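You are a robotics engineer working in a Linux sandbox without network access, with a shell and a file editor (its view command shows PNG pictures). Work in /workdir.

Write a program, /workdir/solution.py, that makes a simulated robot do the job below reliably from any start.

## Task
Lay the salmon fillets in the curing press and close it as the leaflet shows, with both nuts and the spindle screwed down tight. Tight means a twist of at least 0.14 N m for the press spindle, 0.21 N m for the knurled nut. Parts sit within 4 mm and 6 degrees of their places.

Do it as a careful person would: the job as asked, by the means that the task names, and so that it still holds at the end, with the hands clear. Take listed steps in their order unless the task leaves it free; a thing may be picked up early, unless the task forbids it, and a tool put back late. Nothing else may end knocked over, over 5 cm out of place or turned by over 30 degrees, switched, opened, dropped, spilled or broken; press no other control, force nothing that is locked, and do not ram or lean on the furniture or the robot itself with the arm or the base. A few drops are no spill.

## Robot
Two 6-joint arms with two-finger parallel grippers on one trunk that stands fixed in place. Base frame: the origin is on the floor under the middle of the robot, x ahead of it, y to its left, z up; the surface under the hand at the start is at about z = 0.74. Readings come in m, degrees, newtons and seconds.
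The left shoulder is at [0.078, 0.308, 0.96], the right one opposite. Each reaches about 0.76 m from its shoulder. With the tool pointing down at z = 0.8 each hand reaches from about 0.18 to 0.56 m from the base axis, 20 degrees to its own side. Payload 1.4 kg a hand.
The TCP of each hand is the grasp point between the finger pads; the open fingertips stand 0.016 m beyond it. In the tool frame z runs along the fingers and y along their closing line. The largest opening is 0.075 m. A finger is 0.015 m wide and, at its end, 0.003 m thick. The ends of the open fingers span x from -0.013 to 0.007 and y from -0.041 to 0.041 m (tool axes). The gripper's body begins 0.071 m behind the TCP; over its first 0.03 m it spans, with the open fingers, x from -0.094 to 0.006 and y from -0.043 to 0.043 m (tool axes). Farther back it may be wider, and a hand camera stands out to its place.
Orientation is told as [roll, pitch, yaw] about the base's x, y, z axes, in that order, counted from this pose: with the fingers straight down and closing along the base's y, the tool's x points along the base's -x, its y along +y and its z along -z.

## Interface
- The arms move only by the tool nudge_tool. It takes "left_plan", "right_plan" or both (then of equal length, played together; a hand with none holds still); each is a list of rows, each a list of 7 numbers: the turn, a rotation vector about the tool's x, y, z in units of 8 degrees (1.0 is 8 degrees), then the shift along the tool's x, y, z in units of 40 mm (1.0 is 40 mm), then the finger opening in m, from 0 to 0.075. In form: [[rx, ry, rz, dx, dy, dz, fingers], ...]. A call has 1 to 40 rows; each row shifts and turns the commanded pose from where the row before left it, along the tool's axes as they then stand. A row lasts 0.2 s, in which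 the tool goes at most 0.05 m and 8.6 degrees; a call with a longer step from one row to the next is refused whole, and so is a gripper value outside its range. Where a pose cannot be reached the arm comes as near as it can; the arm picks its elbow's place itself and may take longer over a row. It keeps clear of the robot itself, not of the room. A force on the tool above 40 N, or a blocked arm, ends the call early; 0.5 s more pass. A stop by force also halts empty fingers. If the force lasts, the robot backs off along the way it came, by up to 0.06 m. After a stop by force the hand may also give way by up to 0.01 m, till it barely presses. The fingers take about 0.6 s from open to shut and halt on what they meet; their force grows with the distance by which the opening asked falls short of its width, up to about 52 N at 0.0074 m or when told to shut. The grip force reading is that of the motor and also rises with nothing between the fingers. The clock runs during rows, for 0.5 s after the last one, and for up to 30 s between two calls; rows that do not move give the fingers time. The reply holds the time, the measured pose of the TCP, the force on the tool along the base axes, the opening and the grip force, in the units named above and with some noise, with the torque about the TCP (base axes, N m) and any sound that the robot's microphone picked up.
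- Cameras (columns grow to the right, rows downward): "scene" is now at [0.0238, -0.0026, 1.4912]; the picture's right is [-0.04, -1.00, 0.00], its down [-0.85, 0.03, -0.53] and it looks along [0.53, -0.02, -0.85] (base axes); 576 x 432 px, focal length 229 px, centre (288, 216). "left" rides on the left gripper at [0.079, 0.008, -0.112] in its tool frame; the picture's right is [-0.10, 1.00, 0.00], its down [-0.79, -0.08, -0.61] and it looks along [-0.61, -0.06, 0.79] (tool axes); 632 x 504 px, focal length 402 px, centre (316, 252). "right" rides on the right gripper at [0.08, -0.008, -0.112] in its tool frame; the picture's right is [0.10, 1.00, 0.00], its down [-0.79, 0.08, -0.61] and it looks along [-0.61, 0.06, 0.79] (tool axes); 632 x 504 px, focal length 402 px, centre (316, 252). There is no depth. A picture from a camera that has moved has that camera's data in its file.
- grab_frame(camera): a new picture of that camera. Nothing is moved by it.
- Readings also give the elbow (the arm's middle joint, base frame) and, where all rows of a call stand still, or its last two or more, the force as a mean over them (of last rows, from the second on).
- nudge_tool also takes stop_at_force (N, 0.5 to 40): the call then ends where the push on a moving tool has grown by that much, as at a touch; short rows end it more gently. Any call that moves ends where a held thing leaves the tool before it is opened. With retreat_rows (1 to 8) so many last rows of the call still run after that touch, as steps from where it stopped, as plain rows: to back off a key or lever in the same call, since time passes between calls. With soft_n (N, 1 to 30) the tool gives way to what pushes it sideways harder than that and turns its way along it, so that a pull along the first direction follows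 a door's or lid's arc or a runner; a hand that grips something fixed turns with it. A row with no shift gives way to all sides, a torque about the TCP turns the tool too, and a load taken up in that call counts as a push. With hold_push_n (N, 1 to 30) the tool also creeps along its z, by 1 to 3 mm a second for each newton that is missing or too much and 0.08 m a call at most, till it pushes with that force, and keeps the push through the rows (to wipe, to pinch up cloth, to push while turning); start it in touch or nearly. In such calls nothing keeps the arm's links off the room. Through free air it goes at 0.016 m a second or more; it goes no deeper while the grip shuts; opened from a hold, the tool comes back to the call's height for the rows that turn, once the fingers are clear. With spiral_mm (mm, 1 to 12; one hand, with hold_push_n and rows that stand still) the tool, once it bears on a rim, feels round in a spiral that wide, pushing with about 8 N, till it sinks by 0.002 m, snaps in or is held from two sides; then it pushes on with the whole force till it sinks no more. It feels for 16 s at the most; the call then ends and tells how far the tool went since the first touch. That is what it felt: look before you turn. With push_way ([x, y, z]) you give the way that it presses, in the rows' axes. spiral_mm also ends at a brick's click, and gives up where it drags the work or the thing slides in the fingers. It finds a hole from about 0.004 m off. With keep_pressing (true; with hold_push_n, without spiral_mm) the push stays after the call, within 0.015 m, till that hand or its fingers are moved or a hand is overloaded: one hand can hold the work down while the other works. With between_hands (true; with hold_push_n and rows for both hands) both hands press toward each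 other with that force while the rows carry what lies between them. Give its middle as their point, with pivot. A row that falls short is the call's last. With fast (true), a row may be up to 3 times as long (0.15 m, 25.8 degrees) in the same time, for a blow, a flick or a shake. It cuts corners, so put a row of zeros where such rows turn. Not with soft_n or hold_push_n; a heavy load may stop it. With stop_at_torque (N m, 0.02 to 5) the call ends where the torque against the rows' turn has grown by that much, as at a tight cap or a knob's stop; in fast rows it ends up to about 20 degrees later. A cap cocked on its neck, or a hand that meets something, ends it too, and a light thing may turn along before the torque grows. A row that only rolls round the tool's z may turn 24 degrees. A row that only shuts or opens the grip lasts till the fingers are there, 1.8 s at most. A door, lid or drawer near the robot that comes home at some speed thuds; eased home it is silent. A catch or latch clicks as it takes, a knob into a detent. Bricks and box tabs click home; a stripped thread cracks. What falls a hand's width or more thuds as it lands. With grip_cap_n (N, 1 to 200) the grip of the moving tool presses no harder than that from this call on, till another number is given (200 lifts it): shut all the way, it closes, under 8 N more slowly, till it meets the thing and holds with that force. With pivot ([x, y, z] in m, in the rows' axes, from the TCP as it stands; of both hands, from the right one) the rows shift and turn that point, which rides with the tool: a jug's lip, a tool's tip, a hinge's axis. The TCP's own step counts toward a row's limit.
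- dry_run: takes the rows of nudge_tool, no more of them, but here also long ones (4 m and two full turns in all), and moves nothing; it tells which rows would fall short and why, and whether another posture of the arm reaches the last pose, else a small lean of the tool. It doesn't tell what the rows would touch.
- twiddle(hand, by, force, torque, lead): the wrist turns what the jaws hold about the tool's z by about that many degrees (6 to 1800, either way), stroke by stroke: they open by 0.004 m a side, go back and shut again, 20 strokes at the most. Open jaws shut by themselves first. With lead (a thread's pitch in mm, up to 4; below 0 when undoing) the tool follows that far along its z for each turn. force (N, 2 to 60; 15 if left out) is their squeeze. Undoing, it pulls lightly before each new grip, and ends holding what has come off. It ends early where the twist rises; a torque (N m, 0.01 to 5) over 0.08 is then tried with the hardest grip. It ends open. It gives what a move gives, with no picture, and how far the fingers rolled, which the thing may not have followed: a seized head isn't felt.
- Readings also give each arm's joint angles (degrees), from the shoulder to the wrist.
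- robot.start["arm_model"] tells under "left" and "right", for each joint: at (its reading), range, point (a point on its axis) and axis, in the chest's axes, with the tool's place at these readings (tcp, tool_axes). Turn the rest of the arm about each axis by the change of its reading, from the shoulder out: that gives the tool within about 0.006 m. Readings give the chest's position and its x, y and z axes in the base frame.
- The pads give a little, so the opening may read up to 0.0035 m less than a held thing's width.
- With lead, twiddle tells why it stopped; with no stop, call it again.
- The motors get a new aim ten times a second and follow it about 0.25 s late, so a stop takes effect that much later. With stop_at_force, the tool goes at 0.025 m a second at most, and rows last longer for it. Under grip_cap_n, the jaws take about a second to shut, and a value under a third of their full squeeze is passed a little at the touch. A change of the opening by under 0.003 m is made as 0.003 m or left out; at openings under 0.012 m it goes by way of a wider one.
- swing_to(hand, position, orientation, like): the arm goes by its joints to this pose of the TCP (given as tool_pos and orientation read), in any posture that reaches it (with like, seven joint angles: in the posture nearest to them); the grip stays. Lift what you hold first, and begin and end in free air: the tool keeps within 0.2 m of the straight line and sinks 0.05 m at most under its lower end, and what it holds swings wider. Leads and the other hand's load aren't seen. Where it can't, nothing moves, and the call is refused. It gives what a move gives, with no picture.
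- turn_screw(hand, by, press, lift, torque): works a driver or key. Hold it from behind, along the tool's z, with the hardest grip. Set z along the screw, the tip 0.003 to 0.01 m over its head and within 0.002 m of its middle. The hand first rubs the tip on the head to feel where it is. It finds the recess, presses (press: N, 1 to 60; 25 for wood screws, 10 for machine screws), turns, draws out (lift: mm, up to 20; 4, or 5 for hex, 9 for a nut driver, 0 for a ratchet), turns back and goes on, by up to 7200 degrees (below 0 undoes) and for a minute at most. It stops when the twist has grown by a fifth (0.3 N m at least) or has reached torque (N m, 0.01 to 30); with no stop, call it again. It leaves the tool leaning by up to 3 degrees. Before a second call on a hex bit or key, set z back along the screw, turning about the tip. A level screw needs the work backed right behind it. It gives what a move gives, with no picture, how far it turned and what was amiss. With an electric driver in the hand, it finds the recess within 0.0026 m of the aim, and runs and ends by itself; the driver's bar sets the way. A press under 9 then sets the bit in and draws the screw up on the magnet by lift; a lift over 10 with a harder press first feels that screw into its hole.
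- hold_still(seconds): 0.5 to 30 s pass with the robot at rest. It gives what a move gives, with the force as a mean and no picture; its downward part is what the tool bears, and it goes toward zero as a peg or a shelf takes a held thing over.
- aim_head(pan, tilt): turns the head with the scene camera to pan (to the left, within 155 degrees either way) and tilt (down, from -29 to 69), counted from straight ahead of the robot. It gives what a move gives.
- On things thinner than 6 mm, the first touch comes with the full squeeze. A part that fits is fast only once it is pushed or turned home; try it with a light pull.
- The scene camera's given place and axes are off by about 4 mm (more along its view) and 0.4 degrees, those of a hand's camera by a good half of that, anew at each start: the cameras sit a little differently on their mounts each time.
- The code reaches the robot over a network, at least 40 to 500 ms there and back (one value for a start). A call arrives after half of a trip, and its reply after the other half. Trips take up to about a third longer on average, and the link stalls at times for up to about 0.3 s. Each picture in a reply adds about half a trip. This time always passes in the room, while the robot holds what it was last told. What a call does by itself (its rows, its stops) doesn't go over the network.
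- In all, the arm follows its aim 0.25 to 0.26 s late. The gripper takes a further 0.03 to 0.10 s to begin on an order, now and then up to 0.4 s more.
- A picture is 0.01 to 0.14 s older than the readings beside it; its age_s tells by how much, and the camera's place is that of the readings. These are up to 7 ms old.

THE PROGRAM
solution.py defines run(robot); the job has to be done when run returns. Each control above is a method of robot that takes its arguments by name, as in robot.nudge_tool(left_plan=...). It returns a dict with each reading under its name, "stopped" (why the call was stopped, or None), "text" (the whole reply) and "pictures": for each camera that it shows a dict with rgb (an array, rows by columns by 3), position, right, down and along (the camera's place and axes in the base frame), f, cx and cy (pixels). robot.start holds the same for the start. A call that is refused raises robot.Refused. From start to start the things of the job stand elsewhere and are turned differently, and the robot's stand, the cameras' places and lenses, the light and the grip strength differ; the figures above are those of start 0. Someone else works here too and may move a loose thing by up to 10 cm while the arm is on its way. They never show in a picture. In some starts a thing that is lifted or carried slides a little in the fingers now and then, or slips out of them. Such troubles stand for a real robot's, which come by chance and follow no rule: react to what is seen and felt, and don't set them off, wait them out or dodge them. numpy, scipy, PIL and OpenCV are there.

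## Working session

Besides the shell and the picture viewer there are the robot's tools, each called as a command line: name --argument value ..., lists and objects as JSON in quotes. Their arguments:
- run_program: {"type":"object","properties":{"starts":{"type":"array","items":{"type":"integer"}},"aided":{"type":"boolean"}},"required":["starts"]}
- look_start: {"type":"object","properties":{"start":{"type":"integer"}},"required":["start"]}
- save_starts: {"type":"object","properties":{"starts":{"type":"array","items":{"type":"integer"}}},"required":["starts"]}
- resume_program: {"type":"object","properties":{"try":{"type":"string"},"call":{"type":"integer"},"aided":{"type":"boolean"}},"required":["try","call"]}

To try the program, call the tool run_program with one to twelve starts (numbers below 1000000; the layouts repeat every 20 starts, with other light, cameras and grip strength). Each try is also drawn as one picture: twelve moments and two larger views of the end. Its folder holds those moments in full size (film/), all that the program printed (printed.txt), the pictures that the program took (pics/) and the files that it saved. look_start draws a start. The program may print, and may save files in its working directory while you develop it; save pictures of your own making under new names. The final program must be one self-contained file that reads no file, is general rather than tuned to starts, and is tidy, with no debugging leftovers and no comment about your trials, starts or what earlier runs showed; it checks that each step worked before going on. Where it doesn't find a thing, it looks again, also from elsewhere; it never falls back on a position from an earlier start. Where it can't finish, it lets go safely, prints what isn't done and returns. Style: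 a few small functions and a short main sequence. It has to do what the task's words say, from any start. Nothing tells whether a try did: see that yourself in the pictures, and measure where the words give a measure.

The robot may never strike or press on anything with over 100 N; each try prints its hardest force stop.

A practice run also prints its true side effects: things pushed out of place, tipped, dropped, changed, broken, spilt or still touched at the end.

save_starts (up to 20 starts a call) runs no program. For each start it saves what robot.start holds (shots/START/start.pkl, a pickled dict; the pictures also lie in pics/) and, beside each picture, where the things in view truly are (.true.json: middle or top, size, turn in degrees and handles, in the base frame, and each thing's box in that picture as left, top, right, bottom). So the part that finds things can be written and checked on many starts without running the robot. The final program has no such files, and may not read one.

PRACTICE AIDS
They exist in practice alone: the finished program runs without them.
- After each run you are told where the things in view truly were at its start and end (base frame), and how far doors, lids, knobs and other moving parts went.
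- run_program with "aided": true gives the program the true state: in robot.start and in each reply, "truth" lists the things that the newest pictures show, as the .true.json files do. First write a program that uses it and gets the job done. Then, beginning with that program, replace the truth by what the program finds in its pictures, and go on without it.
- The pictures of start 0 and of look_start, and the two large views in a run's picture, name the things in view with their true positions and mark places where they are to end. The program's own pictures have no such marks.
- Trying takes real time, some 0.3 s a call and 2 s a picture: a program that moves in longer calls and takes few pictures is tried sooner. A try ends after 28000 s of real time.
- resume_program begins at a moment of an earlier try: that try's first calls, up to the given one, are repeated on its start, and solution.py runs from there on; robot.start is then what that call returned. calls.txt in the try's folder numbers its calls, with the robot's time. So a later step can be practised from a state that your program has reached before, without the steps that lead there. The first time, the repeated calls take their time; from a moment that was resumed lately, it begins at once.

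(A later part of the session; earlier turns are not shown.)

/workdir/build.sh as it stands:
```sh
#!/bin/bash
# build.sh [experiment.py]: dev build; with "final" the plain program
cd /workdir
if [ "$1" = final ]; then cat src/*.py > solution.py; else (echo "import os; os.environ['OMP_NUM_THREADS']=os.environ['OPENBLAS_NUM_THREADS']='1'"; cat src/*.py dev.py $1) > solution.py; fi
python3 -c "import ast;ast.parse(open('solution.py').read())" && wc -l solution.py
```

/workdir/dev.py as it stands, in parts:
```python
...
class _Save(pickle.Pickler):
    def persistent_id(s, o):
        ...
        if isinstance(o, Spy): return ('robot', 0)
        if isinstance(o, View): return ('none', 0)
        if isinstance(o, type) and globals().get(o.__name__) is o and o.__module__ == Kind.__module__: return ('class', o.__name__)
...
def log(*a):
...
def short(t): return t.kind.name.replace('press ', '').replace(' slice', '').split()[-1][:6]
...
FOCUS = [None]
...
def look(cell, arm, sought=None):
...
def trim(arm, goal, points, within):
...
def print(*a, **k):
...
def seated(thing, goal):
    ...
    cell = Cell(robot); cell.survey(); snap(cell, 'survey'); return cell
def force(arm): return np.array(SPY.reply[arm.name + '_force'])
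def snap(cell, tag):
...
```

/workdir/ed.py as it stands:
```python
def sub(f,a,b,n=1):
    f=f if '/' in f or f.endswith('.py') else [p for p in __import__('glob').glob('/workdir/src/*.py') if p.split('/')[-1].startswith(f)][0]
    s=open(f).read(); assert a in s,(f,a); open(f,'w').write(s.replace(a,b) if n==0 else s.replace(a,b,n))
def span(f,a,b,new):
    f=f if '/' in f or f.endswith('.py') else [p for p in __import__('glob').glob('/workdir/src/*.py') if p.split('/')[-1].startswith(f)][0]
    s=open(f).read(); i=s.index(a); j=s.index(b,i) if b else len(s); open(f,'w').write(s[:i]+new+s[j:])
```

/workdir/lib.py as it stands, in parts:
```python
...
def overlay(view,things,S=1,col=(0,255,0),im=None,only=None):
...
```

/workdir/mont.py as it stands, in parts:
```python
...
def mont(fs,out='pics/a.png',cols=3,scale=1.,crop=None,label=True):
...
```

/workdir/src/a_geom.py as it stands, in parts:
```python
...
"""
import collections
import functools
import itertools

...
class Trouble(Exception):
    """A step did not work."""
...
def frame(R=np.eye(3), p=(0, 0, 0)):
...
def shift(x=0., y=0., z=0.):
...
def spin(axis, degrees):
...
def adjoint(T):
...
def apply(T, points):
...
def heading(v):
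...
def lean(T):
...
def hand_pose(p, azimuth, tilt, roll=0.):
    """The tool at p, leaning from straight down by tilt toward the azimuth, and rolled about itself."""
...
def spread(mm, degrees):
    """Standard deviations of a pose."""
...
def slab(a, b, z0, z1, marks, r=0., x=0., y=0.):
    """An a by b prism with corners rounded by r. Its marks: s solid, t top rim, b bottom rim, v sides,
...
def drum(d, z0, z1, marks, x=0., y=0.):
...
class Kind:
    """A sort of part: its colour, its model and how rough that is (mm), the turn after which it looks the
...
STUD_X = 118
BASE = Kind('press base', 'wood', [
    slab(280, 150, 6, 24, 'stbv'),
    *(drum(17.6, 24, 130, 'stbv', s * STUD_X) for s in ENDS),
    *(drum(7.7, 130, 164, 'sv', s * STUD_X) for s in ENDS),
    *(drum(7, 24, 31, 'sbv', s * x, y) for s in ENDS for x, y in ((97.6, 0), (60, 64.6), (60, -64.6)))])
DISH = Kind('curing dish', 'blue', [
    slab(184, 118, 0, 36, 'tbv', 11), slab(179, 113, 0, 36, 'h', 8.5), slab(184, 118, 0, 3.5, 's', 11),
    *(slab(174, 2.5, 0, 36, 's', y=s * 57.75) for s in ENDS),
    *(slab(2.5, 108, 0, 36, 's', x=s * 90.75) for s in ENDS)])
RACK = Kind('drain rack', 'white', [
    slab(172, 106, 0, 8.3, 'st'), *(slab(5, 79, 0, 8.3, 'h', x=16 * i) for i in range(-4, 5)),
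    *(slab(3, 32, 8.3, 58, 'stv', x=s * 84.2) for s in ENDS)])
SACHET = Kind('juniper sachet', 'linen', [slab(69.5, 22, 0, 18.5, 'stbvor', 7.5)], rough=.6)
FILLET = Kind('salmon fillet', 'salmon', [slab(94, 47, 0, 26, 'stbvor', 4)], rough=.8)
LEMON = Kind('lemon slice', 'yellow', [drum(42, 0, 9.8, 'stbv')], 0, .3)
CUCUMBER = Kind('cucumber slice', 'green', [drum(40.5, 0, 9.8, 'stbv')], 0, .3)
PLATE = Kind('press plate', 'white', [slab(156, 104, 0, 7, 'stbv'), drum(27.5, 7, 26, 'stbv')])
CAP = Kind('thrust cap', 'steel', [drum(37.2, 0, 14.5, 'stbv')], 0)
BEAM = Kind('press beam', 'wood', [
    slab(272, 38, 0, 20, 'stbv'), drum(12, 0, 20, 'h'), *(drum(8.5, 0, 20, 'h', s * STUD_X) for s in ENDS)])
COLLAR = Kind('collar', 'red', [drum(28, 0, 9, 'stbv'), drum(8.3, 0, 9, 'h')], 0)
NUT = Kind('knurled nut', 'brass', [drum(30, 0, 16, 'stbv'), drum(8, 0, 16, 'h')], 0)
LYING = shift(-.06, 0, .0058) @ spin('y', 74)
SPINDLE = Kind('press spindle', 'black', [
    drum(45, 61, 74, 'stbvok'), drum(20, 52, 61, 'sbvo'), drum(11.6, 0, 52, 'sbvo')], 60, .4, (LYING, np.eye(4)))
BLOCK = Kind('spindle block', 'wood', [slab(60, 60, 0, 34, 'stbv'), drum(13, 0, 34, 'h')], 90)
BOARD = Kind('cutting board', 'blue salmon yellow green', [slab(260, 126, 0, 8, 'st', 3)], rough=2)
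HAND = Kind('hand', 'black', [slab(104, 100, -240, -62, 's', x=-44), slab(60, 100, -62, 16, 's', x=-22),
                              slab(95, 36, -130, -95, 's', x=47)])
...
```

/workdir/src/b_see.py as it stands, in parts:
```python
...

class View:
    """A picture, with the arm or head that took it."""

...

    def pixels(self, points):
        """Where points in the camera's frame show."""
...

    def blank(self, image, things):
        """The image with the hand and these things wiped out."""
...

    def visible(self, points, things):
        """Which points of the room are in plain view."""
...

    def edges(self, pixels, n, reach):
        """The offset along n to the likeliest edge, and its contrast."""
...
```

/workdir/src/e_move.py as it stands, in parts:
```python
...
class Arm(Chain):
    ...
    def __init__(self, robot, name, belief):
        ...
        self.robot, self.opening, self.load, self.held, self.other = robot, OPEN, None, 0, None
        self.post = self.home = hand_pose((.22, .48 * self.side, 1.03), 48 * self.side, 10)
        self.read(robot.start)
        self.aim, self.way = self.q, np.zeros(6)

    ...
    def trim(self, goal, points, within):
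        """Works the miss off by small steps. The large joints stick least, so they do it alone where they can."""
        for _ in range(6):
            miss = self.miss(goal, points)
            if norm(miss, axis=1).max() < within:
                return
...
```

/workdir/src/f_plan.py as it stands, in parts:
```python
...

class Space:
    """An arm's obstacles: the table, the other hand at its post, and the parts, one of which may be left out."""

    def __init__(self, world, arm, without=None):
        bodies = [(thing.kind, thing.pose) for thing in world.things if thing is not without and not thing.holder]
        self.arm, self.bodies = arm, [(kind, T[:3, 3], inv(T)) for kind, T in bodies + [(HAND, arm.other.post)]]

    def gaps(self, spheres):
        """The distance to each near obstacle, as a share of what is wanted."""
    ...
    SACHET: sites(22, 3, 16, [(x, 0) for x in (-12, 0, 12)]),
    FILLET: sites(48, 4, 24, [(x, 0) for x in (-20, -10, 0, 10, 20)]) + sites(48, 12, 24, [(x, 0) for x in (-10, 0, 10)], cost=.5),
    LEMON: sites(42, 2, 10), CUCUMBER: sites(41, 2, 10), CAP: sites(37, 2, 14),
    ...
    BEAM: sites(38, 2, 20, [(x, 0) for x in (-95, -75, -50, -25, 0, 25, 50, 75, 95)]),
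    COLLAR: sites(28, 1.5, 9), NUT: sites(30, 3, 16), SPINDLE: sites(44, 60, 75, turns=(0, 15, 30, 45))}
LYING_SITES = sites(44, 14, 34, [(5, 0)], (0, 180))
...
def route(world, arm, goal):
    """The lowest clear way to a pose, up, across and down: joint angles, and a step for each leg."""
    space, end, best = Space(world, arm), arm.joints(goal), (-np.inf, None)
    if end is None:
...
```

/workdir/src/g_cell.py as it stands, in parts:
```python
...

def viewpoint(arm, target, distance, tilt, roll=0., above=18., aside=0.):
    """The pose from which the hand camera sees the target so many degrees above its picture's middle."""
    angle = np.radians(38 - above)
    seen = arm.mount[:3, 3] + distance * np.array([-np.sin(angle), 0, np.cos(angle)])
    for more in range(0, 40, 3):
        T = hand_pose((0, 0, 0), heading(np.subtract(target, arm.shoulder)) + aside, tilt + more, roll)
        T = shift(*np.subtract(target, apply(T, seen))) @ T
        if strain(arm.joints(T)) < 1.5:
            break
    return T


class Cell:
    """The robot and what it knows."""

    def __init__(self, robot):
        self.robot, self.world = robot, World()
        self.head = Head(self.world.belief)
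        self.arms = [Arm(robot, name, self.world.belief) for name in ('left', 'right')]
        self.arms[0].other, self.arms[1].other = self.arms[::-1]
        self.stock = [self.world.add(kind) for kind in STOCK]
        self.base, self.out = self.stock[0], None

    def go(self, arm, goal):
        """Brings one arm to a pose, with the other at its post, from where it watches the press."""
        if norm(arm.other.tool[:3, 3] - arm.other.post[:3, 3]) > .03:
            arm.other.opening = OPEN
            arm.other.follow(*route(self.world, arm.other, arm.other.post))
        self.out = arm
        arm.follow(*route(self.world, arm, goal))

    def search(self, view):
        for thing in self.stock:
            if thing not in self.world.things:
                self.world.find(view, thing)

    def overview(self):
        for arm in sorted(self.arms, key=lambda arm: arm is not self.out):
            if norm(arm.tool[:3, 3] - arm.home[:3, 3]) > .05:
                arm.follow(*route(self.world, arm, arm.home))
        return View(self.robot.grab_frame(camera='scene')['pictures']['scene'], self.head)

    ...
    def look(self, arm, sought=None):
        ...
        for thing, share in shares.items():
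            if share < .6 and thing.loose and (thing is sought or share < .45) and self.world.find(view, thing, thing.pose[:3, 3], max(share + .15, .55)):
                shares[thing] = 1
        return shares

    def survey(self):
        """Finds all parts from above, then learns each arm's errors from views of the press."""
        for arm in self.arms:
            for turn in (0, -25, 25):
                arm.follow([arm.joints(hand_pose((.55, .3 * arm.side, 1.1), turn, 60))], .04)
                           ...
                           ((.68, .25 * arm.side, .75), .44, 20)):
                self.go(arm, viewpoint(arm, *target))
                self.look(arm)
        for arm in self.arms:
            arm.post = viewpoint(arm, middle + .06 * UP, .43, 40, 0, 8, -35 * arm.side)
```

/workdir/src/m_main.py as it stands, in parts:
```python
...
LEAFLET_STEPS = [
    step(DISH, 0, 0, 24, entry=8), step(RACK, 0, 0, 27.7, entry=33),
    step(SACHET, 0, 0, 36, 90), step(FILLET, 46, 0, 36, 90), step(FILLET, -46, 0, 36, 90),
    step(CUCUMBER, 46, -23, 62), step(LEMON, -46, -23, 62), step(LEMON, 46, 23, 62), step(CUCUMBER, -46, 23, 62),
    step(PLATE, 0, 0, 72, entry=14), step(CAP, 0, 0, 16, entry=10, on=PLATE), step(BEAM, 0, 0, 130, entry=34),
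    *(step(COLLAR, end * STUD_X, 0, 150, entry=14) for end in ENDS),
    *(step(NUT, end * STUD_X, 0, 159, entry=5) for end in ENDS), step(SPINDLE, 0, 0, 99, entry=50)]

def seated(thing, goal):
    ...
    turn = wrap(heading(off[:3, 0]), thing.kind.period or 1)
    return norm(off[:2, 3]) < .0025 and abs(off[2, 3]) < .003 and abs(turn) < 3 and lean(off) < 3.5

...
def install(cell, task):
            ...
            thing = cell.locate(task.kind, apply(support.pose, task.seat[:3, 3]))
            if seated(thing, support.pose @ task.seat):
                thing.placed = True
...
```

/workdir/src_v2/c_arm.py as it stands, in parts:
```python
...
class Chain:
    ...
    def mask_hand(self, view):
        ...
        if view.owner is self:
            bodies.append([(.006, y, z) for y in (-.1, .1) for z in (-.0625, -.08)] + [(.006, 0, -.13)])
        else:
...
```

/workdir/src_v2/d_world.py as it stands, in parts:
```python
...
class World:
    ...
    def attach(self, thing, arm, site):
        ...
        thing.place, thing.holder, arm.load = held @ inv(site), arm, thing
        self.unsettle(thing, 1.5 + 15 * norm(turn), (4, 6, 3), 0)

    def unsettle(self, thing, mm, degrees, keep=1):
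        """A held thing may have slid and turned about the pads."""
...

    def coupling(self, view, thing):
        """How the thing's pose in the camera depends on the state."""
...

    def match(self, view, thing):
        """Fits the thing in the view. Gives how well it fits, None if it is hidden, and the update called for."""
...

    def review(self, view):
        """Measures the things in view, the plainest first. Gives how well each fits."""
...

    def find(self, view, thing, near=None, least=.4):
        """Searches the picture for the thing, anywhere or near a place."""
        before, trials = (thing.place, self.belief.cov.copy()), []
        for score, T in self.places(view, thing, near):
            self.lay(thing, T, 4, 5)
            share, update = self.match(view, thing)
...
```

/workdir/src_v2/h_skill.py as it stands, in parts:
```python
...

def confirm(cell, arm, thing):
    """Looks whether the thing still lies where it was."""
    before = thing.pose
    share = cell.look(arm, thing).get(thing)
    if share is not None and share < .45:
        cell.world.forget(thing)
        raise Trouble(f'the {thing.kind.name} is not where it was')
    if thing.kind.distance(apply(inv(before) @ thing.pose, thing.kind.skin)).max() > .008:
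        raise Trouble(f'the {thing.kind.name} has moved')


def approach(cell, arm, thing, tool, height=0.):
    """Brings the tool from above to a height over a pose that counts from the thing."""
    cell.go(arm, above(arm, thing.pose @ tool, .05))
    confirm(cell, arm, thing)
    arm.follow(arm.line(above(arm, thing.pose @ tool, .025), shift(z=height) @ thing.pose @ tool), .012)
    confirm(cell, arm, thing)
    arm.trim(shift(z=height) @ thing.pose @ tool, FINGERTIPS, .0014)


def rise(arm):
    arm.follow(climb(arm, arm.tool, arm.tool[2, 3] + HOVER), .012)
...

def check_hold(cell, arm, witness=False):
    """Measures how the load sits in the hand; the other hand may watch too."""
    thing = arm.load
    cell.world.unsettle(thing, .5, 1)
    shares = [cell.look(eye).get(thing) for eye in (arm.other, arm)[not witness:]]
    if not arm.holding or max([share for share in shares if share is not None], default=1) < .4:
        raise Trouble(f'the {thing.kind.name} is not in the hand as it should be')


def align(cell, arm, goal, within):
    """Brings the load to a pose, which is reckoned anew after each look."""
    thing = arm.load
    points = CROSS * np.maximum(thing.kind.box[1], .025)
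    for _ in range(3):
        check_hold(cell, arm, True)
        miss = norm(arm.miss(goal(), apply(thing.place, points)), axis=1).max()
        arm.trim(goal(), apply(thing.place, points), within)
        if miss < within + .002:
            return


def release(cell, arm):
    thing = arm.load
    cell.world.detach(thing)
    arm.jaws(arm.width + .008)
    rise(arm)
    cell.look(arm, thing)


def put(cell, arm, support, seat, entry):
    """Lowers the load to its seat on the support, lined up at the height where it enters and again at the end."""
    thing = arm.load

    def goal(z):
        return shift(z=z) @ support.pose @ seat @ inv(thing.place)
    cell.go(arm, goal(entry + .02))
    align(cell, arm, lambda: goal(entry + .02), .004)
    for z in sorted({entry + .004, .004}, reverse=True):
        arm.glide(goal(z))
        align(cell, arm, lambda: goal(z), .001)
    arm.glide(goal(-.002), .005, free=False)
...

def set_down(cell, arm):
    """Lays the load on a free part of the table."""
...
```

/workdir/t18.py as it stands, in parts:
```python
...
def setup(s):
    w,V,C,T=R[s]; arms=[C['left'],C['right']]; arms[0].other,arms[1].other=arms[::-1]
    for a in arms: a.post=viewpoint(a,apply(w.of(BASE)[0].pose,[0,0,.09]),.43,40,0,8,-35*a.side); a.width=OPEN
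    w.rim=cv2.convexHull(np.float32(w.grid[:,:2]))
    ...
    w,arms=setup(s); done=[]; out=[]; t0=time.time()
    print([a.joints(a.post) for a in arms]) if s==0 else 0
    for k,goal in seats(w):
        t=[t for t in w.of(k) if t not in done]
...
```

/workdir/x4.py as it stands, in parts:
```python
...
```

View /workdir/pics/a.png

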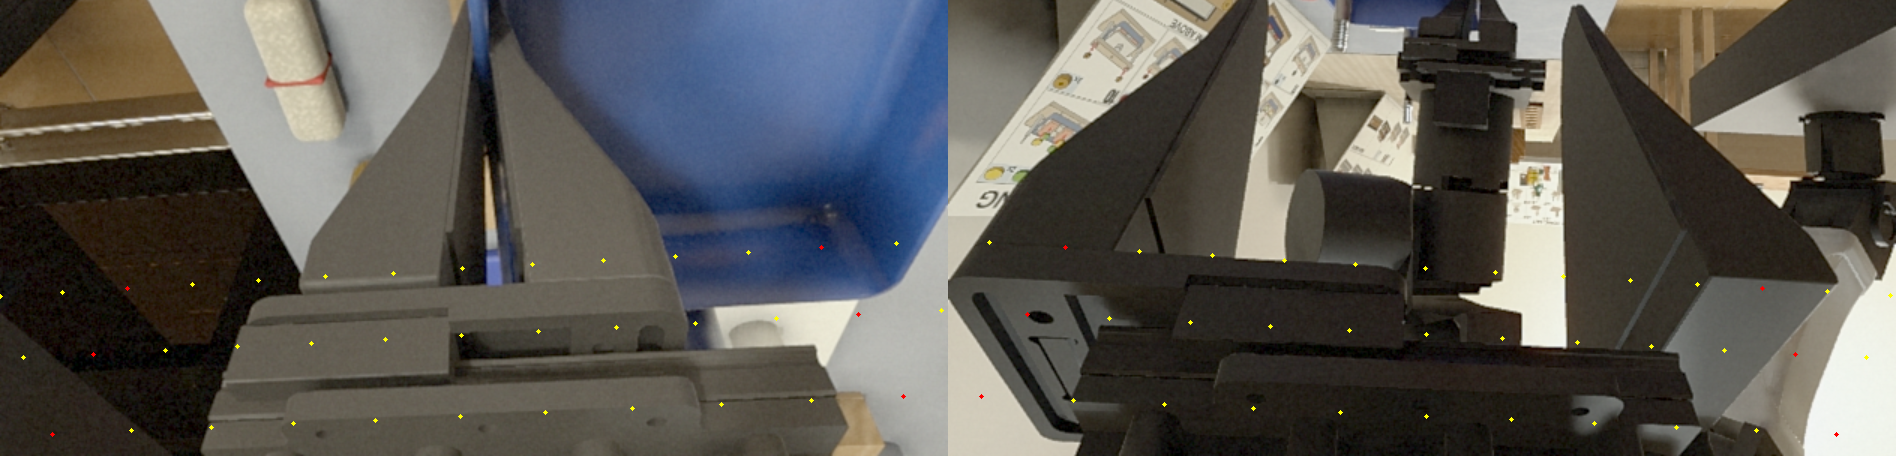

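```bash
cd /workdir && python3 - <<'E'
from ed import *
span('a_geom',"BASE = Kind(","HAND = Kind",'''BASE = Kind('press base', 'wood', [
    slab(280, 150, 3.6, 24, 'stbvr', 2.4),
    *(drum(17.9, 24, 128.2, 'stbv', s * STUD_X) for s in ENDS),
    *(drum(7.7, 128.2, 163, 'sv', s * STUD_X) for s in ENDS),
    *(drum(7.3, 24, 28, 'sbv', s * x, y) for s in ENDS for x, y in ((97.4, 0), (60, 64.5), (60, -64.5)))])
DISH = Kind('curing dish', 'blue', [
    slab(183.8, 117.4, .3, 35.8, 'tbv', 10.5), slab(179, 112.6, 0, 35.8, 'h', 9), slab(184, 118, 0, 4, 's', 11),
    *(slab(174, 2.4, 0, 35.7, 's', y=s * 57.5) for s in ENDS),
    *(slab(2.4, 108, 0, 35.7, 's', x=s * 90.7) for s in ENDS)], rough=.4)
RACK = Kind('drain rack', 'white', [
    slab(172.2, 106.3, 0, 8.3, 'st'), *(slab(5, 79.4, 0, 8.3, 'h', x=16 * i) for i in range(-4, 5)),
    *(slab(3, 32, 8.3, 58, 'stv', x=s * 84) for s in ENDS)])
SACHET = Kind('juniper sachet', 'linen', [slab(70, 22.3, -.3, 18.3, 'stbvor', 7.8)], rough=.4)
FILLET = Kind('salmon fillet', 'salmon', [slab(93, 47.7, -.2, 26.6, 'stbvor', 2.7)], rough=.6)
LEMON = Kind('lemon slice', 'yellow', [drum(41.7, .3, 9.7, 'stbv')], 0, .25)
CUCUMBER = Kind('cucumber slice', 'green', [drum(40.9, .3, 9.8, 'stbv')], 0, .25)
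PLATE = Kind('press plate', 'white', [slab(156, 103.8, .6, 7.4, 'stbv'), drum(27, 7.4, 25.9, 'stbv')])
CAP = Kind('thrust cap', 'steel', [drum(37.3, .2, 14.1, 'stbv')], 0)
BEAM = Kind('press beam', 'wood', [
    slab(272, 38.1, .4, 20, 'stbv'), drum(12.5, 0, 20, 'h'), *(drum(9, 0, 20, 'h', s * STUD_X) for s in ENDS)])
COLLAR = Kind('collar', 'red', [drum(27.7, 1, 8.9, 'stbv'), drum(8.8, 0, 8.9, 'h')], 0, .25)
NUT = Kind('knurled nut', 'brass', [drum(29.6, 5.1, 16.1, 'stbv'), drum(8.1, 0, 16.1, 'h'), drum(16, 0, 5, 's')], 0)
LYING = shift(-.06, 0, .0058) @ spin('y', 74)
SPINDLE = Kind('press spindle', 'black', [
    drum(45, 60.2, 74, 'stbvok'), drum(21.3, 50.3, 60.2, 'sbvo'), drum(11, 0, 50.3, 'sbvo')], 60, .4, (LYING, np.eye(4)))
BLOCK = Kind('spindle block', 'wood', [slab(60, 60, 0, 33.8, 'stbv'), drum(13.3, 0, 33.8, 'h')], 90, .3)
BOARD = Kind('cutting board', 'blue salmon yellow green', [slab(260, 125, 0, 8, 'st', 3)], rough=1.2)
''')
# ---- lens / view
span('b_see','class View:','    def pixels','''class Sight:
    """What the camera of an arm or of the head has in view."""

    def __init__(self, picture, owner):
        self.owner, self.f, self.centre = owner, picture['f'], np.array([picture['cx'], picture['cy']]) - .5
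        self.free = np.pad(np.ones(np.array(picture['rgb'].shape[:2]) - 6, np.uint8), 3)

''')
s=open('src/b_see.py').read()
i=s.index('    def blank('); j=s.index('    def visible(')
blank=s[i:j]; s=s[:i]+s[j:]
s=s.replace('''    def edges(self, pixels''','''    def trust(self, thing, count):
        """The weight of an outline point. Neighbours err alike, so many of them tell no more than a dozen."""
        blur = thing.kind.rough / 1000 * self.f / norm(thing.pose[:3, 3] - self.owner.camera[:3, 3])
        return 12 / max(count, 40) / (.1 + blur ** 2)


class View(Sight):
    """A picture."""

    def __init__(self, picture, owner):
        super().__init__(picture, owner)
        self.rgb, self.tints = picture['rgb'], None
        U, _, V = np.linalg.svd(np.c_[picture['right'], picture['down'], picture['along']])
        owner.take_place(frame(U @ V, picture['position']))
        smooth = cv2.GaussianBlur(self.rgb.astype(np.float32) + 25, (0, 0), .8)
        grey = smooth.mean(2, keepdims=True)
        self.image = grey + 2 * (smooth - grey)
        gx, gy = (cv2.Sobel(self.image, cv2.CV_32F, *o, scale=.125) / grey for o in ((1, 0), (0, 1)))
        xx, xy, yy = (gx * gx).mean(2), (gx * gy).mean(2), (gy * gy).mean(2)
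        size = np.sqrt(xx + yy) + 1e-6
        self.grain = np.dstack([xx - yy, 2 * xy]) / (size * (size + .03))[..., None]

'''+blank+'''    def edges(self, pixels''')
open('src/b_see.py','w').write(s)
sub('c_arm',"bodies.append([(.006, y, z) for y in (-.1, .1) for z in (-.0625, -.08)] + [(.006, 0, -.13)])",
"""half = max(.046, self.width / 2 + .03)
            bodies.append([(.006, side * half, z) for side in ENDS for z in (-.0615, -.13)])""")
span('d_world','    def unsettle','    def coupling','''    def unrest(self, thing, mm, degrees):
        """The covariance of a slide and turn: about the pads if the thing is held, else on its ground."""
        if thing.holder:
            A, sigma = adjoint(inv(thing.place) @ shift(z=.008)), spread((mm, mm / 3, mm), (degrees / 3, degrees, degrees / 3))
        else:
            A, sigma = adjoint(frame(thing.place[:3, :3].T)), spread((mm, mm, mm / 4), (degrees / 4, degrees / 4, degrees))
        return A @ np.diag(sigma ** 2) @ A.T

    def unsettle(self, thing, mm, degrees):
        self.belief.cov[np.ix_(thing.at, thing.at)] += self.unrest(thing, mm, degrees)

    def detach(self, thing):
        thing.place, thing.holder.load, thing.holder = thing.pose, None, None
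        self.belief.reset(thing, spread((2, 2, 1.5), 2), thing.place[:3, :3].T)

''')
sub('d_world',"self.unsettle(thing, 1.5 + 15 * norm(turn), (4, 6, 3), 0)","""self.belief.reset(thing, spread(.5, 1))
        self.unsettle(thing, 1.5 + 15 * norm(turn), 6)""")
span('d_world','    def match','    def review','''    def match(self, view, thing, doubt=0):
        """Fits the thing in the view. Gives how well it fits, None if it is hidden, and the update called for."""
        points, along = view.outline(thing, self.things)
        if len(points) < 15:
            return None, None
        H, C = self.coupling(view, thing), inv(view.owner.camera) @ thing.pose
        cov = H @ self.belief.cov @ H.T + np.diag(spread(.1, .05) ** 2) + doubt
        _, info, evidence, share = view.fit(points, along, C, cov)
        floor = np.diag((thing.kind.rough / 1500 / np.repeat([1, thing.kind.radius], 3)) ** 2)
        weight = inv(np.eye(6) / view.trust(thing, len(points)) + info @ floor)
        return share, (H, weight @ info, weight @ evidence)

    def measure(self, view, thing, least=.55):
        """Updates the belief from the thing's outline, which may have slid, if that fits. Gives how well it fits."""
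        share, update = self.match(view, thing)
        if share is not None and share < .7 and thing.kind in SITES and len(view.outline(thing, self.things)[0]) > 50:
            other = self.match(view, thing, self.unrest(thing, 4, 8))
            if other[0] > max(share + .15, .65):
                self.unsettle(thing, 4, 8)
                share, update = other
        if share is not None and share > least:
            self.belief.fuse(*update)
        return share

''')
sub('e_move',"self.post = self.home = hand_pose","self.home = hand_pose")
sub('e_move',"        self.read(robot.start)\n","        self.sample = robot.start['pictures'][name]\n        self.read(robot.start)\n")
sub('e_move','''        for _ in range(6):
            miss = self.miss(goal, points)
''','''        for within in within * 1.1 ** np.arange(9):
            miss = self.miss(goal, points)
''')
span('f_plan','class Space','    def gaps','''class Space:
    """An arm's obstacles: the table, the parts, one of which may be left out, and the other hand unless it makes way."""

    def __init__(self, world, arm, without=None, beside=False):
        bodies = [(thing.kind, thing.pose) for thing in world.things if thing is not without and thing.holder is not arm]
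        self.arm, self.bodies = arm, [(kind, T[:3, 3], inv(T)) for kind, T in bodies + [(HAND, arm.other.tool)] * beside]

''')
sub('f_plan',"space, end, best = Space(world, arm), arm.joints(goal)","space, end, best = Space(world, arm, beside=True), arm.joints(goal)")
sub('f_plan',"FILLET: sites(48, 4, 24, [(x, 0) for x in (-20, -10, 0, 10, 20)]) + sites(48, 12, 24, [(x, 0) for x in (-10, 0, 10)], cost=.5),",
"FILLET: [site for x in (0, -8, 8, -16, 16) for low in (4, 8, 12) for site in sites(48, low, 24, [(x, 0)], cost=(x / 7) ** 2 + low / 8)],")
sub('f_plan',"NUT: sites(30, 3, 16)","NUT: sites(30, 4, 16)")
span('g_cell','def viewpoint','    def search','''def viewpoint(arm, target, distance, tilt, roll=0., above=18., aside=0.):
    """The pose from which the hand camera sees the target so many degrees above its picture's middle."""
    angle = np.radians(38 - above)
    seen = arm.mount[:3, 3] + distance * np.array([-np.sin(angle), 0, np.cos(angle)])
    for more in range(0, 40, 3):
        T = hand_pose((0, 0, 0), heading(np.subtract(target, arm.shoulder)) + aside, tilt + more, roll)
        T = shift(*np.subtract(target, apply(T, seen))) @ T
        if strain(arm.joints(T)) < 1.5:
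            break
    return T


def doubt_after(world, arm, q, thing):
    """How unsure (mm) the thing's pose would still be after a picture taken at these joint angles."""
    eye = copy.copy(arm)
    eye.q, eye.width = q, OPEN
    sight = Sight(arm.sample, eye)
    eye.mask_hand(sight)
    arm.other.mask_hand(sight)
    points, along = sight.outline(thing, world.things)
    J = sight.trace(points, along, inv(eye.camera) @ thing.pose)[2]
    known = world.belief.cov[np.ix_(thing.at, thing.at)] + np.diag(spread(.7, .7) ** 2)
    cov = inv(J.T @ J * sight.trust(thing, len(points)) + inv(known))
    return 1000 * np.sqrt(np.diag(cov) @ np.repeat([1, thing.kind.radius ** 2 / 3], 3))


def best_view(world, arm, thing):
    """The clear pose from which the arm's camera tells most about the thing, and its cost."""
    space, target, best = Space(world, arm, beside=True), apply(thing.pose, thing.kind.box[0]), (np.inf, None)
    for distance, tilt, roll, aside in itertools.product((.2, .26, .33, .4), (0, 25, 45), (0, -60, 60), (0, -35, 35)):
        T = viewpoint(arm, target, distance + thing.kind.radius / 2, tilt, roll, 13, aside)
        cost = strain(q := arm.joints(T)) / 4
        if cost < best[0]:
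            cost += abs(q - arm.q).max() / 300 + space.crowding(q, OPEN)
        if cost < best[0]:
            best = min(best, (cost + doubt_after(world, arm, q, thing), T), key=lambda item: item[0])
    return best


class Cell:
    """The robot and what it knows."""

    def __init__(self, robot):
        self.robot, self.world = robot, World()
        self.head = Head(self.world.belief)
        self.arms = [Arm(robot, name, self.world.belief) for name in ('left', 'right')]
        self.arms[0].other, self.arms[1].other = self.arms[::-1]
        self.stock = [self.world.add(kind) for kind in STOCK]
        self.base, self.out = self.stock[0], self.arms[0]

    def park(self, arm):
        if norm(arm.tool[:3, 3] - arm.home[:3, 3]) > .05:
            arm.follow(*route(self.world, arm, arm.home))

    def go(self, arm, goal):
        """Brings one arm to a pose, with the other out of its way."""
        self.park(arm.other)
        self.out = arm
        arm.follow(*route(self.world, arm, goal))

    def watch(self, arm, thing):
        """Brings an empty hand to where it sees the thing well, if there is such a place."""
        _, pose = best_view(self.world, arm, thing)
        if pose is not None:
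            path = route(self.world, arm, pose)
            arm.opening = OPEN
            arm.follow(*path)

''')
sub('g_cell','''            if norm(arm.tool[:3, 3] - arm.home[:3, 3]) > .05:
                arm.follow(*route(self.world, arm, arm.home))
        return View''','''            self.park(arm)
        return View''')
sub('g_cell',"""            if share < .6 and thing.loose and (thing is sought or share < .45) and self.world.find(view, thing, thing.pose[:3, 3], max(share + .15, .55)):
                shares[thing] = 1
""","""            if thing is sought and share < .55 and self.world.find(view, thing, thing.pose[:3, 3], .7):
                shares[thing] = 1
""")
span('g_cell','''        for arm in self.arms:
            arm.post''',None,'')
sub('a_geom','import collections\n','import collections\nimport copy\n')
span('h_skill','def confirm','def approach','''def confirm(cell, arm, thing):
    """Looks whether the thing still lies where it was."""
    before = thing.pose
    share = cell.look(arm, thing).get(thing)
    if share is not None and share < .45:
        cell.world.forget(thing)
        raise Trouble(f'the {thing.kind.name} is not where it was')
    if thing.kind.distance(apply(inv(before) @ thing.pose, thing.kind.skin)).max() > .008:
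        raise Trouble(f'the {thing.kind.name} has moved')


def inspect(cell, thing):
    """Takes a close look at a thing, with the hand that is there already or else the one on its side."""
    arm = cell.out if norm(cell.out.tool[:3, 3] - thing.pose[:3, 3]) < .2 else cell.arms[int(thing.pose[1, 3] < cell.base.pose[1, 3])]
    cell.park(arm.other)
    cell.out = arm
    cell.watch(arm, thing)
    confirm(cell, arm, thing)


''')
span('h_skill','def check_hold','def set_down','''def check_hold(cell, arm, witness=False):
    """Measures how the load sits in the hand; the other hand may watch too."""
    thing = arm.load
    cell.world.unsettle(thing, .3, 1.5)
    shares = [cell.look(eye).get(thing) for eye in (arm, arm.other)[:1 + witness]]
    if not arm.holding or max([share for share in shares if share is not None], default=1) < .45:
        raise Trouble(f'the {thing.kind.name} is not in the hand as it should be')


def corners(thing):
    """Points of a held thing, in the tool's frame."""
    return apply(thing.place, CROSS * np.maximum(thing.kind.box[1], .025))


def align(cell, arm, goal, within):
    """Brings the load to a pose, which is reckoned anew after each look."""
    for _ in range(3):
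        check_hold(cell, arm, True)
        miss = norm(arm.miss(goal(), corners(arm.load)), axis=1).max()
        arm.trim(goal(), corners(arm.load), within)
        if miss < within + .002:
            return


def release(cell, arm):
    cell.world.detach(arm.load)
    arm.jaws(arm.width + .008)
    rise(arm)


def put(cell, arm, support, seat, entry):
    """Lowers the load to its seat on the support. It is lined up over the height where it enters,
    lifted again if it catches there, and lined up once more at the end."""
    thing = arm.load

    def goal(z):
        return shift(z=z) @ support.pose @ seat @ inv(thing.place)
    cell.go(arm, goal(entry + .015))
    check_hold(cell, arm)
    cell.watch(arm.other, thing)
    align(cell, arm, lambda: goal(entry + .015), .004)
    for _ in range(4 * (entry > .015)):
        arm.glide(goal(entry + .005))
        align(cell, arm, lambda: goal(entry + .005), .001)
        arm.glide(goal(entry - .008), .005)
        check_hold(cell, arm, True)
        if arm.miss(goal(entry - .008), corners(thing))[:, 2].min() > -.0022:
            entry = 0
            break
    arm.glide(goal(entry + .004))
    align(cell, arm, lambda: goal(entry + .004), .001)
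    arm.glide(goal(-.002), .005, free=False)
    release(cell, arm)


''')
sub('m_main',"RACK, 0, 0, 27.7, entry=33","RACK, 0, 0, 28, entry=32")
sub('m_main',"step(BEAM, 0, 0, 130, entry=34)","step(BEAM, 0, 0, 128.2, entry=36)")
sub('m_main',"0, 150, entry=14","0, 148.2, entry=16"); sub('m_main',"0, 159, entry=5","0, 157.2, entry=7")
sub('m_main',"DISH, 0, 0, 24, entry=8","DISH, 0, 0, 24, entry=6")
sub('m_main',"            if seated(","            inspect(cell, thing)\n            if seated(")
sub('m_main',"norm(off[:2, 3]) < .0025 and abs(off[2, 3]) < .003 and abs(turn) < 3 and lean(off) < 3.5","norm(off[:2, 3]) < .0028 and abs(off[2, 3]) < .0025 and abs(turn) < 4 and lean(off) < 4")
sub('dev.py',"if isinstance(o, View): return","if isinstance(o, Sight): return")
sub('dev.py',"def force(arm)","""_bv = best_view
def best_view(world, arm, thing):
    t0 = time.process_time(); r = _bv(world, arm, thing)
    if not thing.holder: FOCUS[0] = thing
    if r[1] is None: log('NO VIEW'); return r
    d = (r[1] @ arm.mount)[:3, 3] - thing.pose[:3, 3]; log('view', arm.name[0], short(thing), f'cost {r[0]:.1f} dist {norm(d):.2f} az {heading(d):.0f} el {np.degrees(np.arcsin(d[2] / norm(d))):.0f} {time.process_time() - t0:.0f}s'); return r
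def force(arm)""")
sub('t18.py',"for a in arms: a.post=viewpoint(a,apply(w.of(BASE)[0].pose,[0,0,.09]),.43,40,0,8,-35*a.side); a.width=OPEN","for a in arms: a.width=OPEN")
sub('t18.py',"    print([a.joints(a.post) for a in arms]) if s==0 else 0\n","")
E
cat t12.py | head -40; ./build.sh x4.py
```

```text
from tr import *
import numpy as np
for s in range(20):
    o=[]
    for t in things(s):
        x,y,z=t['centre']; rl=np.hypot(x-.06,y-.3); rr=np.hypot(x-.06,y+.3)
        n=t['name'].split(); n=n[0][:3] if n[0] in('lemon','cucumber','thrust') else n[-1][:4]
        o.append(f"{n}({x*100:.0f},{y*100:.0f}){'L' if rl<rr else 'R'}{min(rl,rr)*100:.0f}"+(f"/{t['yaw']:.0f}" if n in('beam','plat','dish','rack','spin','fill','base','sach') else '')+(f"t{t['tilt']}" if t['tilt'] else ''))
    print(s,' '.join(o))
1611 solution.py
```

```bash
cd /workdir && grep -l "surv.pkl" t*.py; cat $(grep -l "dump" t1[3-7].py | tail -1)
```

```text
t11.py
t15.py
t18.py
t20.py
```

```bash
cd /workdir && cat t11.py; ls runs/007_start0 | tr '\n' ' '
```

```text
from lib import *
ORDER=[BASE,LEAFLET,DISH,BOARD,PLATE,RACK,BEAM,BLOCK,FILLET,FILLET,LEMON,LEMON,CUCUMBER,CUCUMBER,COLLAR,COLLAR,NUT,NUT,SPINDLE,SACHET,CAP]
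def errs(w,T):
    D=[]
    for t in w.things:
        c=apply(t.pose,[0,0,t.kind.height/2]); d=[c-x['centre'] for x in T if x['name']==t.kind.name]
        if d: D.append((t,c,min(d,key=norm)))
    good=[x for x in D if norm(x[2])<.03]; A=np.vstack([[[1,0,-c[1]],[0,1,c[0]]] for t,c,d in good]); b=np.concatenate([d[:2] for t,c,d in good]); p=np.linalg.lstsq(A,b,rcond=None)[0]
    r=[(t,d-np.r_[p[0]-p[2]*c[1],p[1]+p[2]*c[0],0]) for t,c,d in D]
    return f"gauge {(p*1000).round(0)} med {np.median([norm(d) for t,d in r])*1000:.1f} "+' '.join(f"{t.kind.name.split()[-1]}{(d*1000).round(0)}" for t,d in r if norm(d)>.003)
def survey(s,verbose=True):
    L=pics(f'runs/007_start{s}'); T=truth(L); w=World(); C={'scene':Head(w.belief),'left':Chain('left',w.belief),'right':Chain('right',w.belief)}; t0=time.time()
    for e in L[:2]: C[e['h']].find_mount(View(e['cam'],C[e['h']]))
    v=View(L[2]['cam'],C['scene']); out=[]; w.find_table(v); miss=[]
    for k in ORDER:
        t=w.add(k); ok=w.find(v,t)
        if not ok: miss.append(t)
    print(s,round(time.time()-t0),np.ptp(w.grid,axis=0)[:2],'MISS',*[t.kind.name for t in miss],errs(w,T)); V=[]; bad=[]
    for i,e in enumerate(L[3:]):
        a=C[e['h']]; q=a.q; v=View(e['cam'],a); a.mask_hand(v,.075); w.belief.loosen(a.at[16:],a.REST); a.error[16:]=0
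        if i%5==0:
            cov=w.belief.cov.copy(); w.measure(v,w.of(BASE)[0],.3); w.belief.cov=cov
        r=w.review(v)
        for t,sh in r.items():
            if sh<.65 and t.kind.radius<.08 and w.find(v,t,t.pose[:3,3],sh+.1): bad.append('REFOUND')
        bad+=[f"{i}{t.kind.name.split()[-1][:4]}{sh:.1f}" for t,sh in r.items() if sh<.6]; v.cam=a.camera; v.q=a.q; V.append(v)
    print('   ',round(time.time()-t0),errs(w,T),'BAD',*bad)
    return w,V,C,T
if __name__=='__main__':
    R={}
    for s in [int(a) for a in sys.argv[1:]] or STARTS:
        w,V,C,T=survey(s); R[s]=(w,[(v.rgb,v.f,v.centre,v.cam,v.free,v.q,v.owner.name) for v in V],C,T)
    pickle.dump(R,open('surv.pkl','wb'))
calls.txt film film.png log.pkl pics printed.txt solution.py v000_left_fing.png v001_right_fing.png v002_scene_top.png v003_left_cal.png v004_left_cal.png v005_left_cal.png v006_left_cal.png v007_left_cal.png v008_right_cal.png v009_right_cal.png v010_right_cal.png v011_right_cal.png v012_right_cal.png 
```

```bash
cd /workdir && python3 - <<'E'
from ed import *
sub('t11.py',"C[e['h']].find_mount(View(e['cam'],C[e['h']]))","C[e['h']].find_mount(View(e['cam'],C[e['h']])); C[e['h']].sample=e['cam']")
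sub('t11.py',"a.mask_hand(v,.075)","a.mask_hand(v)")
sub('t11.py',"""        for t,sh in r.items():
            if sh<.65 and t.kind.radius<.08 and w.find(v,t,t.pose[:3,3],sh+.1): bad.append('REFOUND')
""","")
E
OMP_NUM_THREADS=1 python3 t11.py 2>&1 | cut -c1-260
```

```text
0 7 [0.576 1.044] MISS collar collar gauge [-2. -5.  1.] med 1.5 slice[-0. -4. -0.] spindle[ 6. -2. -0.] sachet[-3.  4.  0.]
    9 gauge [-1. -2. -4.] med 1.0 nut[-0.  3.  0.] BAD
1 7 [0.572 1.04 ] MISS gauge [ 0. -4. -1.] med 1.8 collar[-1.  3.  0.] spindle[ 3. -1.  0.] sachet[-0.  4.  0.]
    9 gauge [ 0. -4. -5.] med 0.7 sachet[-1.  4.  0.] BAD 2sach0.5 6sach0.5
2 6 [0.596 1.048] MISS collar collar gauge [-1. -9.  1.] med 1.4 
    8 gauge [-1. -8. -2.] med 0.8  BAD 0spin0.6
5 6 [0.576 1.036] MISS collar gauge [ 7. -7.  4.] med 1.7 sachet[-3.  1.  0.]
    9 gauge [ 5. -6.  3.] med 1.1 dish[-2.  7.  0.] BAD
6 6 [0.568 1.028] MISS collar gauge [ -9. -11.   4.] med 1.6 slice[ 3. -1. -0.] sachet[0. 5. 0.]
    9 gauge [-7. -7. -3.] med 0.7  BAD
9 7 [0.572 1.044] MISS collar gauge [-2. -1.  1.] med 1.4 slice[ 1. -2. -3.] sachet[3. 3. 0.]
    9 gauge [-2. -1. -2.] med 0.8  BAD
12 6 [0.58  1.044] MISS cucumber slice cucumber slice collar collar gauge [-3. -4.  2.] med 1.5 
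    9 gauge [-2. -7.  4.] med 0.6  BAD
13 7 [0.576 1.04 ] MISS gauge [-6. -3. -9.] med 1.4 
    9 gauge [-7. -0. -9.] med 0.8  BAD
14 6 [0.588 1.048] MISS collar collar knurled nut gauge [ 5. -6.  1.] med 2.3 spindle[ 7. -8. -0.] sachet[-1.  5.  0.]
    8 gauge [-2. -0. -2.] med 0.9  BAD
17 6 [0.592 1.048] MISS gauge [-3. -6.  9.] med 1.9 slice[-1. -4. -1.] slice[ 0. -3. -0.] nut[ -23. -127.    0.] sachet[1. 4. 0.]
    8 gauge [ 0. -3.  5.] med 0.8 nut[ -22. -127.    0.] BAD 0spin0.5 1spin0.5
```

```bash
cd /workdir && python3 - <<'E'
from ed import *
sub('d_world',"if len(points) < 15:","if len(points) < 10:")
sub('d_world',"""        self.belief.fuse(*update)
        self.things +=""","""        self.belief.fuse(*update)
        self.unsettle(thing, 700 * norm(T[:3, 3] - view.owner.camera[:3, 3]) / view.f, 2)
        self.things +=""")
sub('d_world',"def find(self, view, thing, near=None, least=.4):","def find(self, view, thing, near=None):")
sub('d_world',"        before, trials = (thing.place, self.belief.cov.copy()), []\n","        before, trials = (thing.place, self.belief.cov.copy()), []\n        least = .4 if isinstance(view.owner, Head) else .68\n")
sub('g_cell',"thing.pose[:3, 3], .7):","thing.pose[:3, 3]):")
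sub('g_cell',"""                self.go(arm, viewpoint(arm, *target))
                self.look(arm)
""","""                self.go(arm, viewpoint(arm, *target))
                self.look(arm)
                self.search(self.last)
""")
E
OMP_NUM_THREADS=1 python3 t11.py 2>&1 | cut -c1-200; ./build.sh x4.py
```

```text
0 6 [0.576 1.044] MISS gauge [-2. -4.  0.] med 1.3 slice[ 0. -4. -0.] spindle[ 6. -2. -1.] sachet[-3.  4.  0.]
    9 gauge [-1. -5.  3.] med 0.9  BAD
1 6 [0.572 1.04 ] MISS gauge [ 0. -4. -1.] med 1.8 collar[-1.  3.  0.] spindle[ 3. -1.  0.] sachet[-0.  4.  0.]
    9 gauge [ 1. -4. -3.] med 0.7 sachet[-1.  3.  0.] BAD 2sach0.6 5sach0.5 6sach0.5
2 6 [0.596 1.048] MISS gauge [-1. -9.  2.] med 1.3 
    8 gauge [ 1. -6. -0.] med 0.9  BAD 0spin0.6
5 7 [0.576 1.036] MISS gauge [ 7. -6.  4.] med 1.6 slice[ 2. -1. -2.] sachet[-3.  5.  0.]
    9 gauge [ 6. -3.  2.] med 1.1 dish[-2.  7.  0.] BAD
6 6 [0.568 1.028] MISS gauge [ -9. -12.   5.] med 1.4 
    9 gauge [-6. -9. -1.] med 0.7  BAD
9 6 [0.572 1.044] MISS gauge [-2. -2.  2.] med 1.0 slice[ 1. -2. -3.]
    9 gauge [-1.  1.  1.] med 0.7  BAD
12 6 [0.58  1.044] MISS gauge [-2. -5.  4.] med 1.2 spindle[-2.  2.  0.]
    9 gauge [-2. -4.  4.] med 0.8  BAD 9spin0.4
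13 7 [0.576 1.04 ] MISS gauge [-6. -3. -9.] med 1.4 
    9 gauge [-4. -1. -8.] med 0.9  BAD
14 6 [0.588 1.048] MISS gauge [ 4. -6.  1.] med 2.1 nut[ 308. -162.    0.] spindle[ 3. -7. -1.] sachet[-1.  4.  0.]
    9 gauge [ 4. -3. -3.] med 1.1 slice[-1.  1.  3.] nut[ 307. -163.    0.] spindle[ 1. -3. -1.] BAD 9spin0.5
17 6 [0.592 1.048] MISS gauge [-3. -6.  9.] med 1.9 slice[-1. -4. -1.] slice[ 0. -3. -0.] nut[ -23. -127.    0.] sachet[1. 4. 0.]
    9 gauge [ 2. -2.  6.] med 0.9 nut[ -22. -127.    0.] spindle[ 3. -2. -1.] BAD
1614 solution.py
```

```bash
cd /workdir && python3 - <<'E'
from lib import *
R=pickle.load(open('surv.pkl','rb'))
def show(s,i,kind,S=3):
    w,V,C,T=R[s]; rgb,f,c,cam,free,q,name=V[i]
    class O:
        camera=cam
        def take_place(s,t): pass
    v=View(dict(rgb=rgb,f=f,cx=c[0]+.5,cy=c[1]+.5,right=[1,0,0],down=[0,1,0],along=[0,0,1],position=[0,0,0]),O()); v.free=free
    im=overlay(v,w.things,S); u=(v.project(w.of(kind)[0].pose[:3,3])*S).astype(int); im=np.pad(im,((400,400),(400,400),(0,0)))
    return im[u[1]+100:u[1]+700,u[0]+70:u[0]+730]
print([ (x['centre'],x['yaw']) for x in R[5][3] if x['name']=='curing dish'], R[5][0].of(DISH)[0].pose[:3,3])
mont([show(5,3,DISH,2),show(1,2,SACHET,4),show(1,5,SACHET,4)],cols=3)
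E
sed -n '/SNAP surv/,/SNAP 0/p' runs/016_start5/log.txt | grep -v "look\|trim" | cut -c1-150; sed -n '/SNAP surv/,/SNAP 0/p' runs/016_start5/log.txt | head -8 | cut -c1-150
```

```text
[([0.366, 0.416, 0.758], 85.0)] [0.3687 0.4218 0.7403]
[ 32   69.5] SNAP survey
[ 32   69.5] TAKE dish [370.8 414.2 739.9] left cost 0.2 tilt -0 skew 0 swing 0 open 24 at [ -0.  -57.8  24. ]
[ 80  137.4] NOT SEATED dish [-6.1 -2.   8.3] turn 0.2 lean 2.3
[ 80  137.4] TAKE dish [486.2 116.3 771.5] left cost 0.2 tilt -0 skew 0 swing 0 open 24 at [ -0.  -57.8  24. ]
[122  188.7] SEATED dish [-0.  -1.4  0.9] turn 0.2 lean 0.4
[123  190.6] SNAP 0 curing dish
[ 32   69.5] SNAP survey
[ 32   69.5] TAKE dish [370.8 414.2 739.9] left cost 0.2 tilt -0 skew 0 swing 0 open 24 at [ -0.  -57.8  24. ]
[ 35   76.6] look l 0.2s w24.1 dish 0.73 err[1. 0. 0.] tilt 0/0 | low:
[ 37   79.2] look l 0.2s w24.1 dish 0.76 err[1. 0. 0.] tilt 0/0 | low:
[ 41   86.0] trim [ 2.3 -1.3  0.2]2.6 -> [0.8 0.3 0.2]0.9 4 calls
[ 44   89.3] look l 0.2s w2.7 dish 0.70 err[1. 1. 1.] tilt 3/0 inhand [-2.3 58.9 27.6] | low:
[ 47   99.8] look r 0.2s w75.0 dish 0.65 err[0. 6. 4.] tilt 3/4 inhand [ 3.9 57.9 25.5] | low:
[ 48   99.8] look l 0.3s w2.7 dish 0.87 err[1. 4. 3.] tilt 3/4 inhand [ 1.6 57.9 25.3] | low: nut0.3
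```

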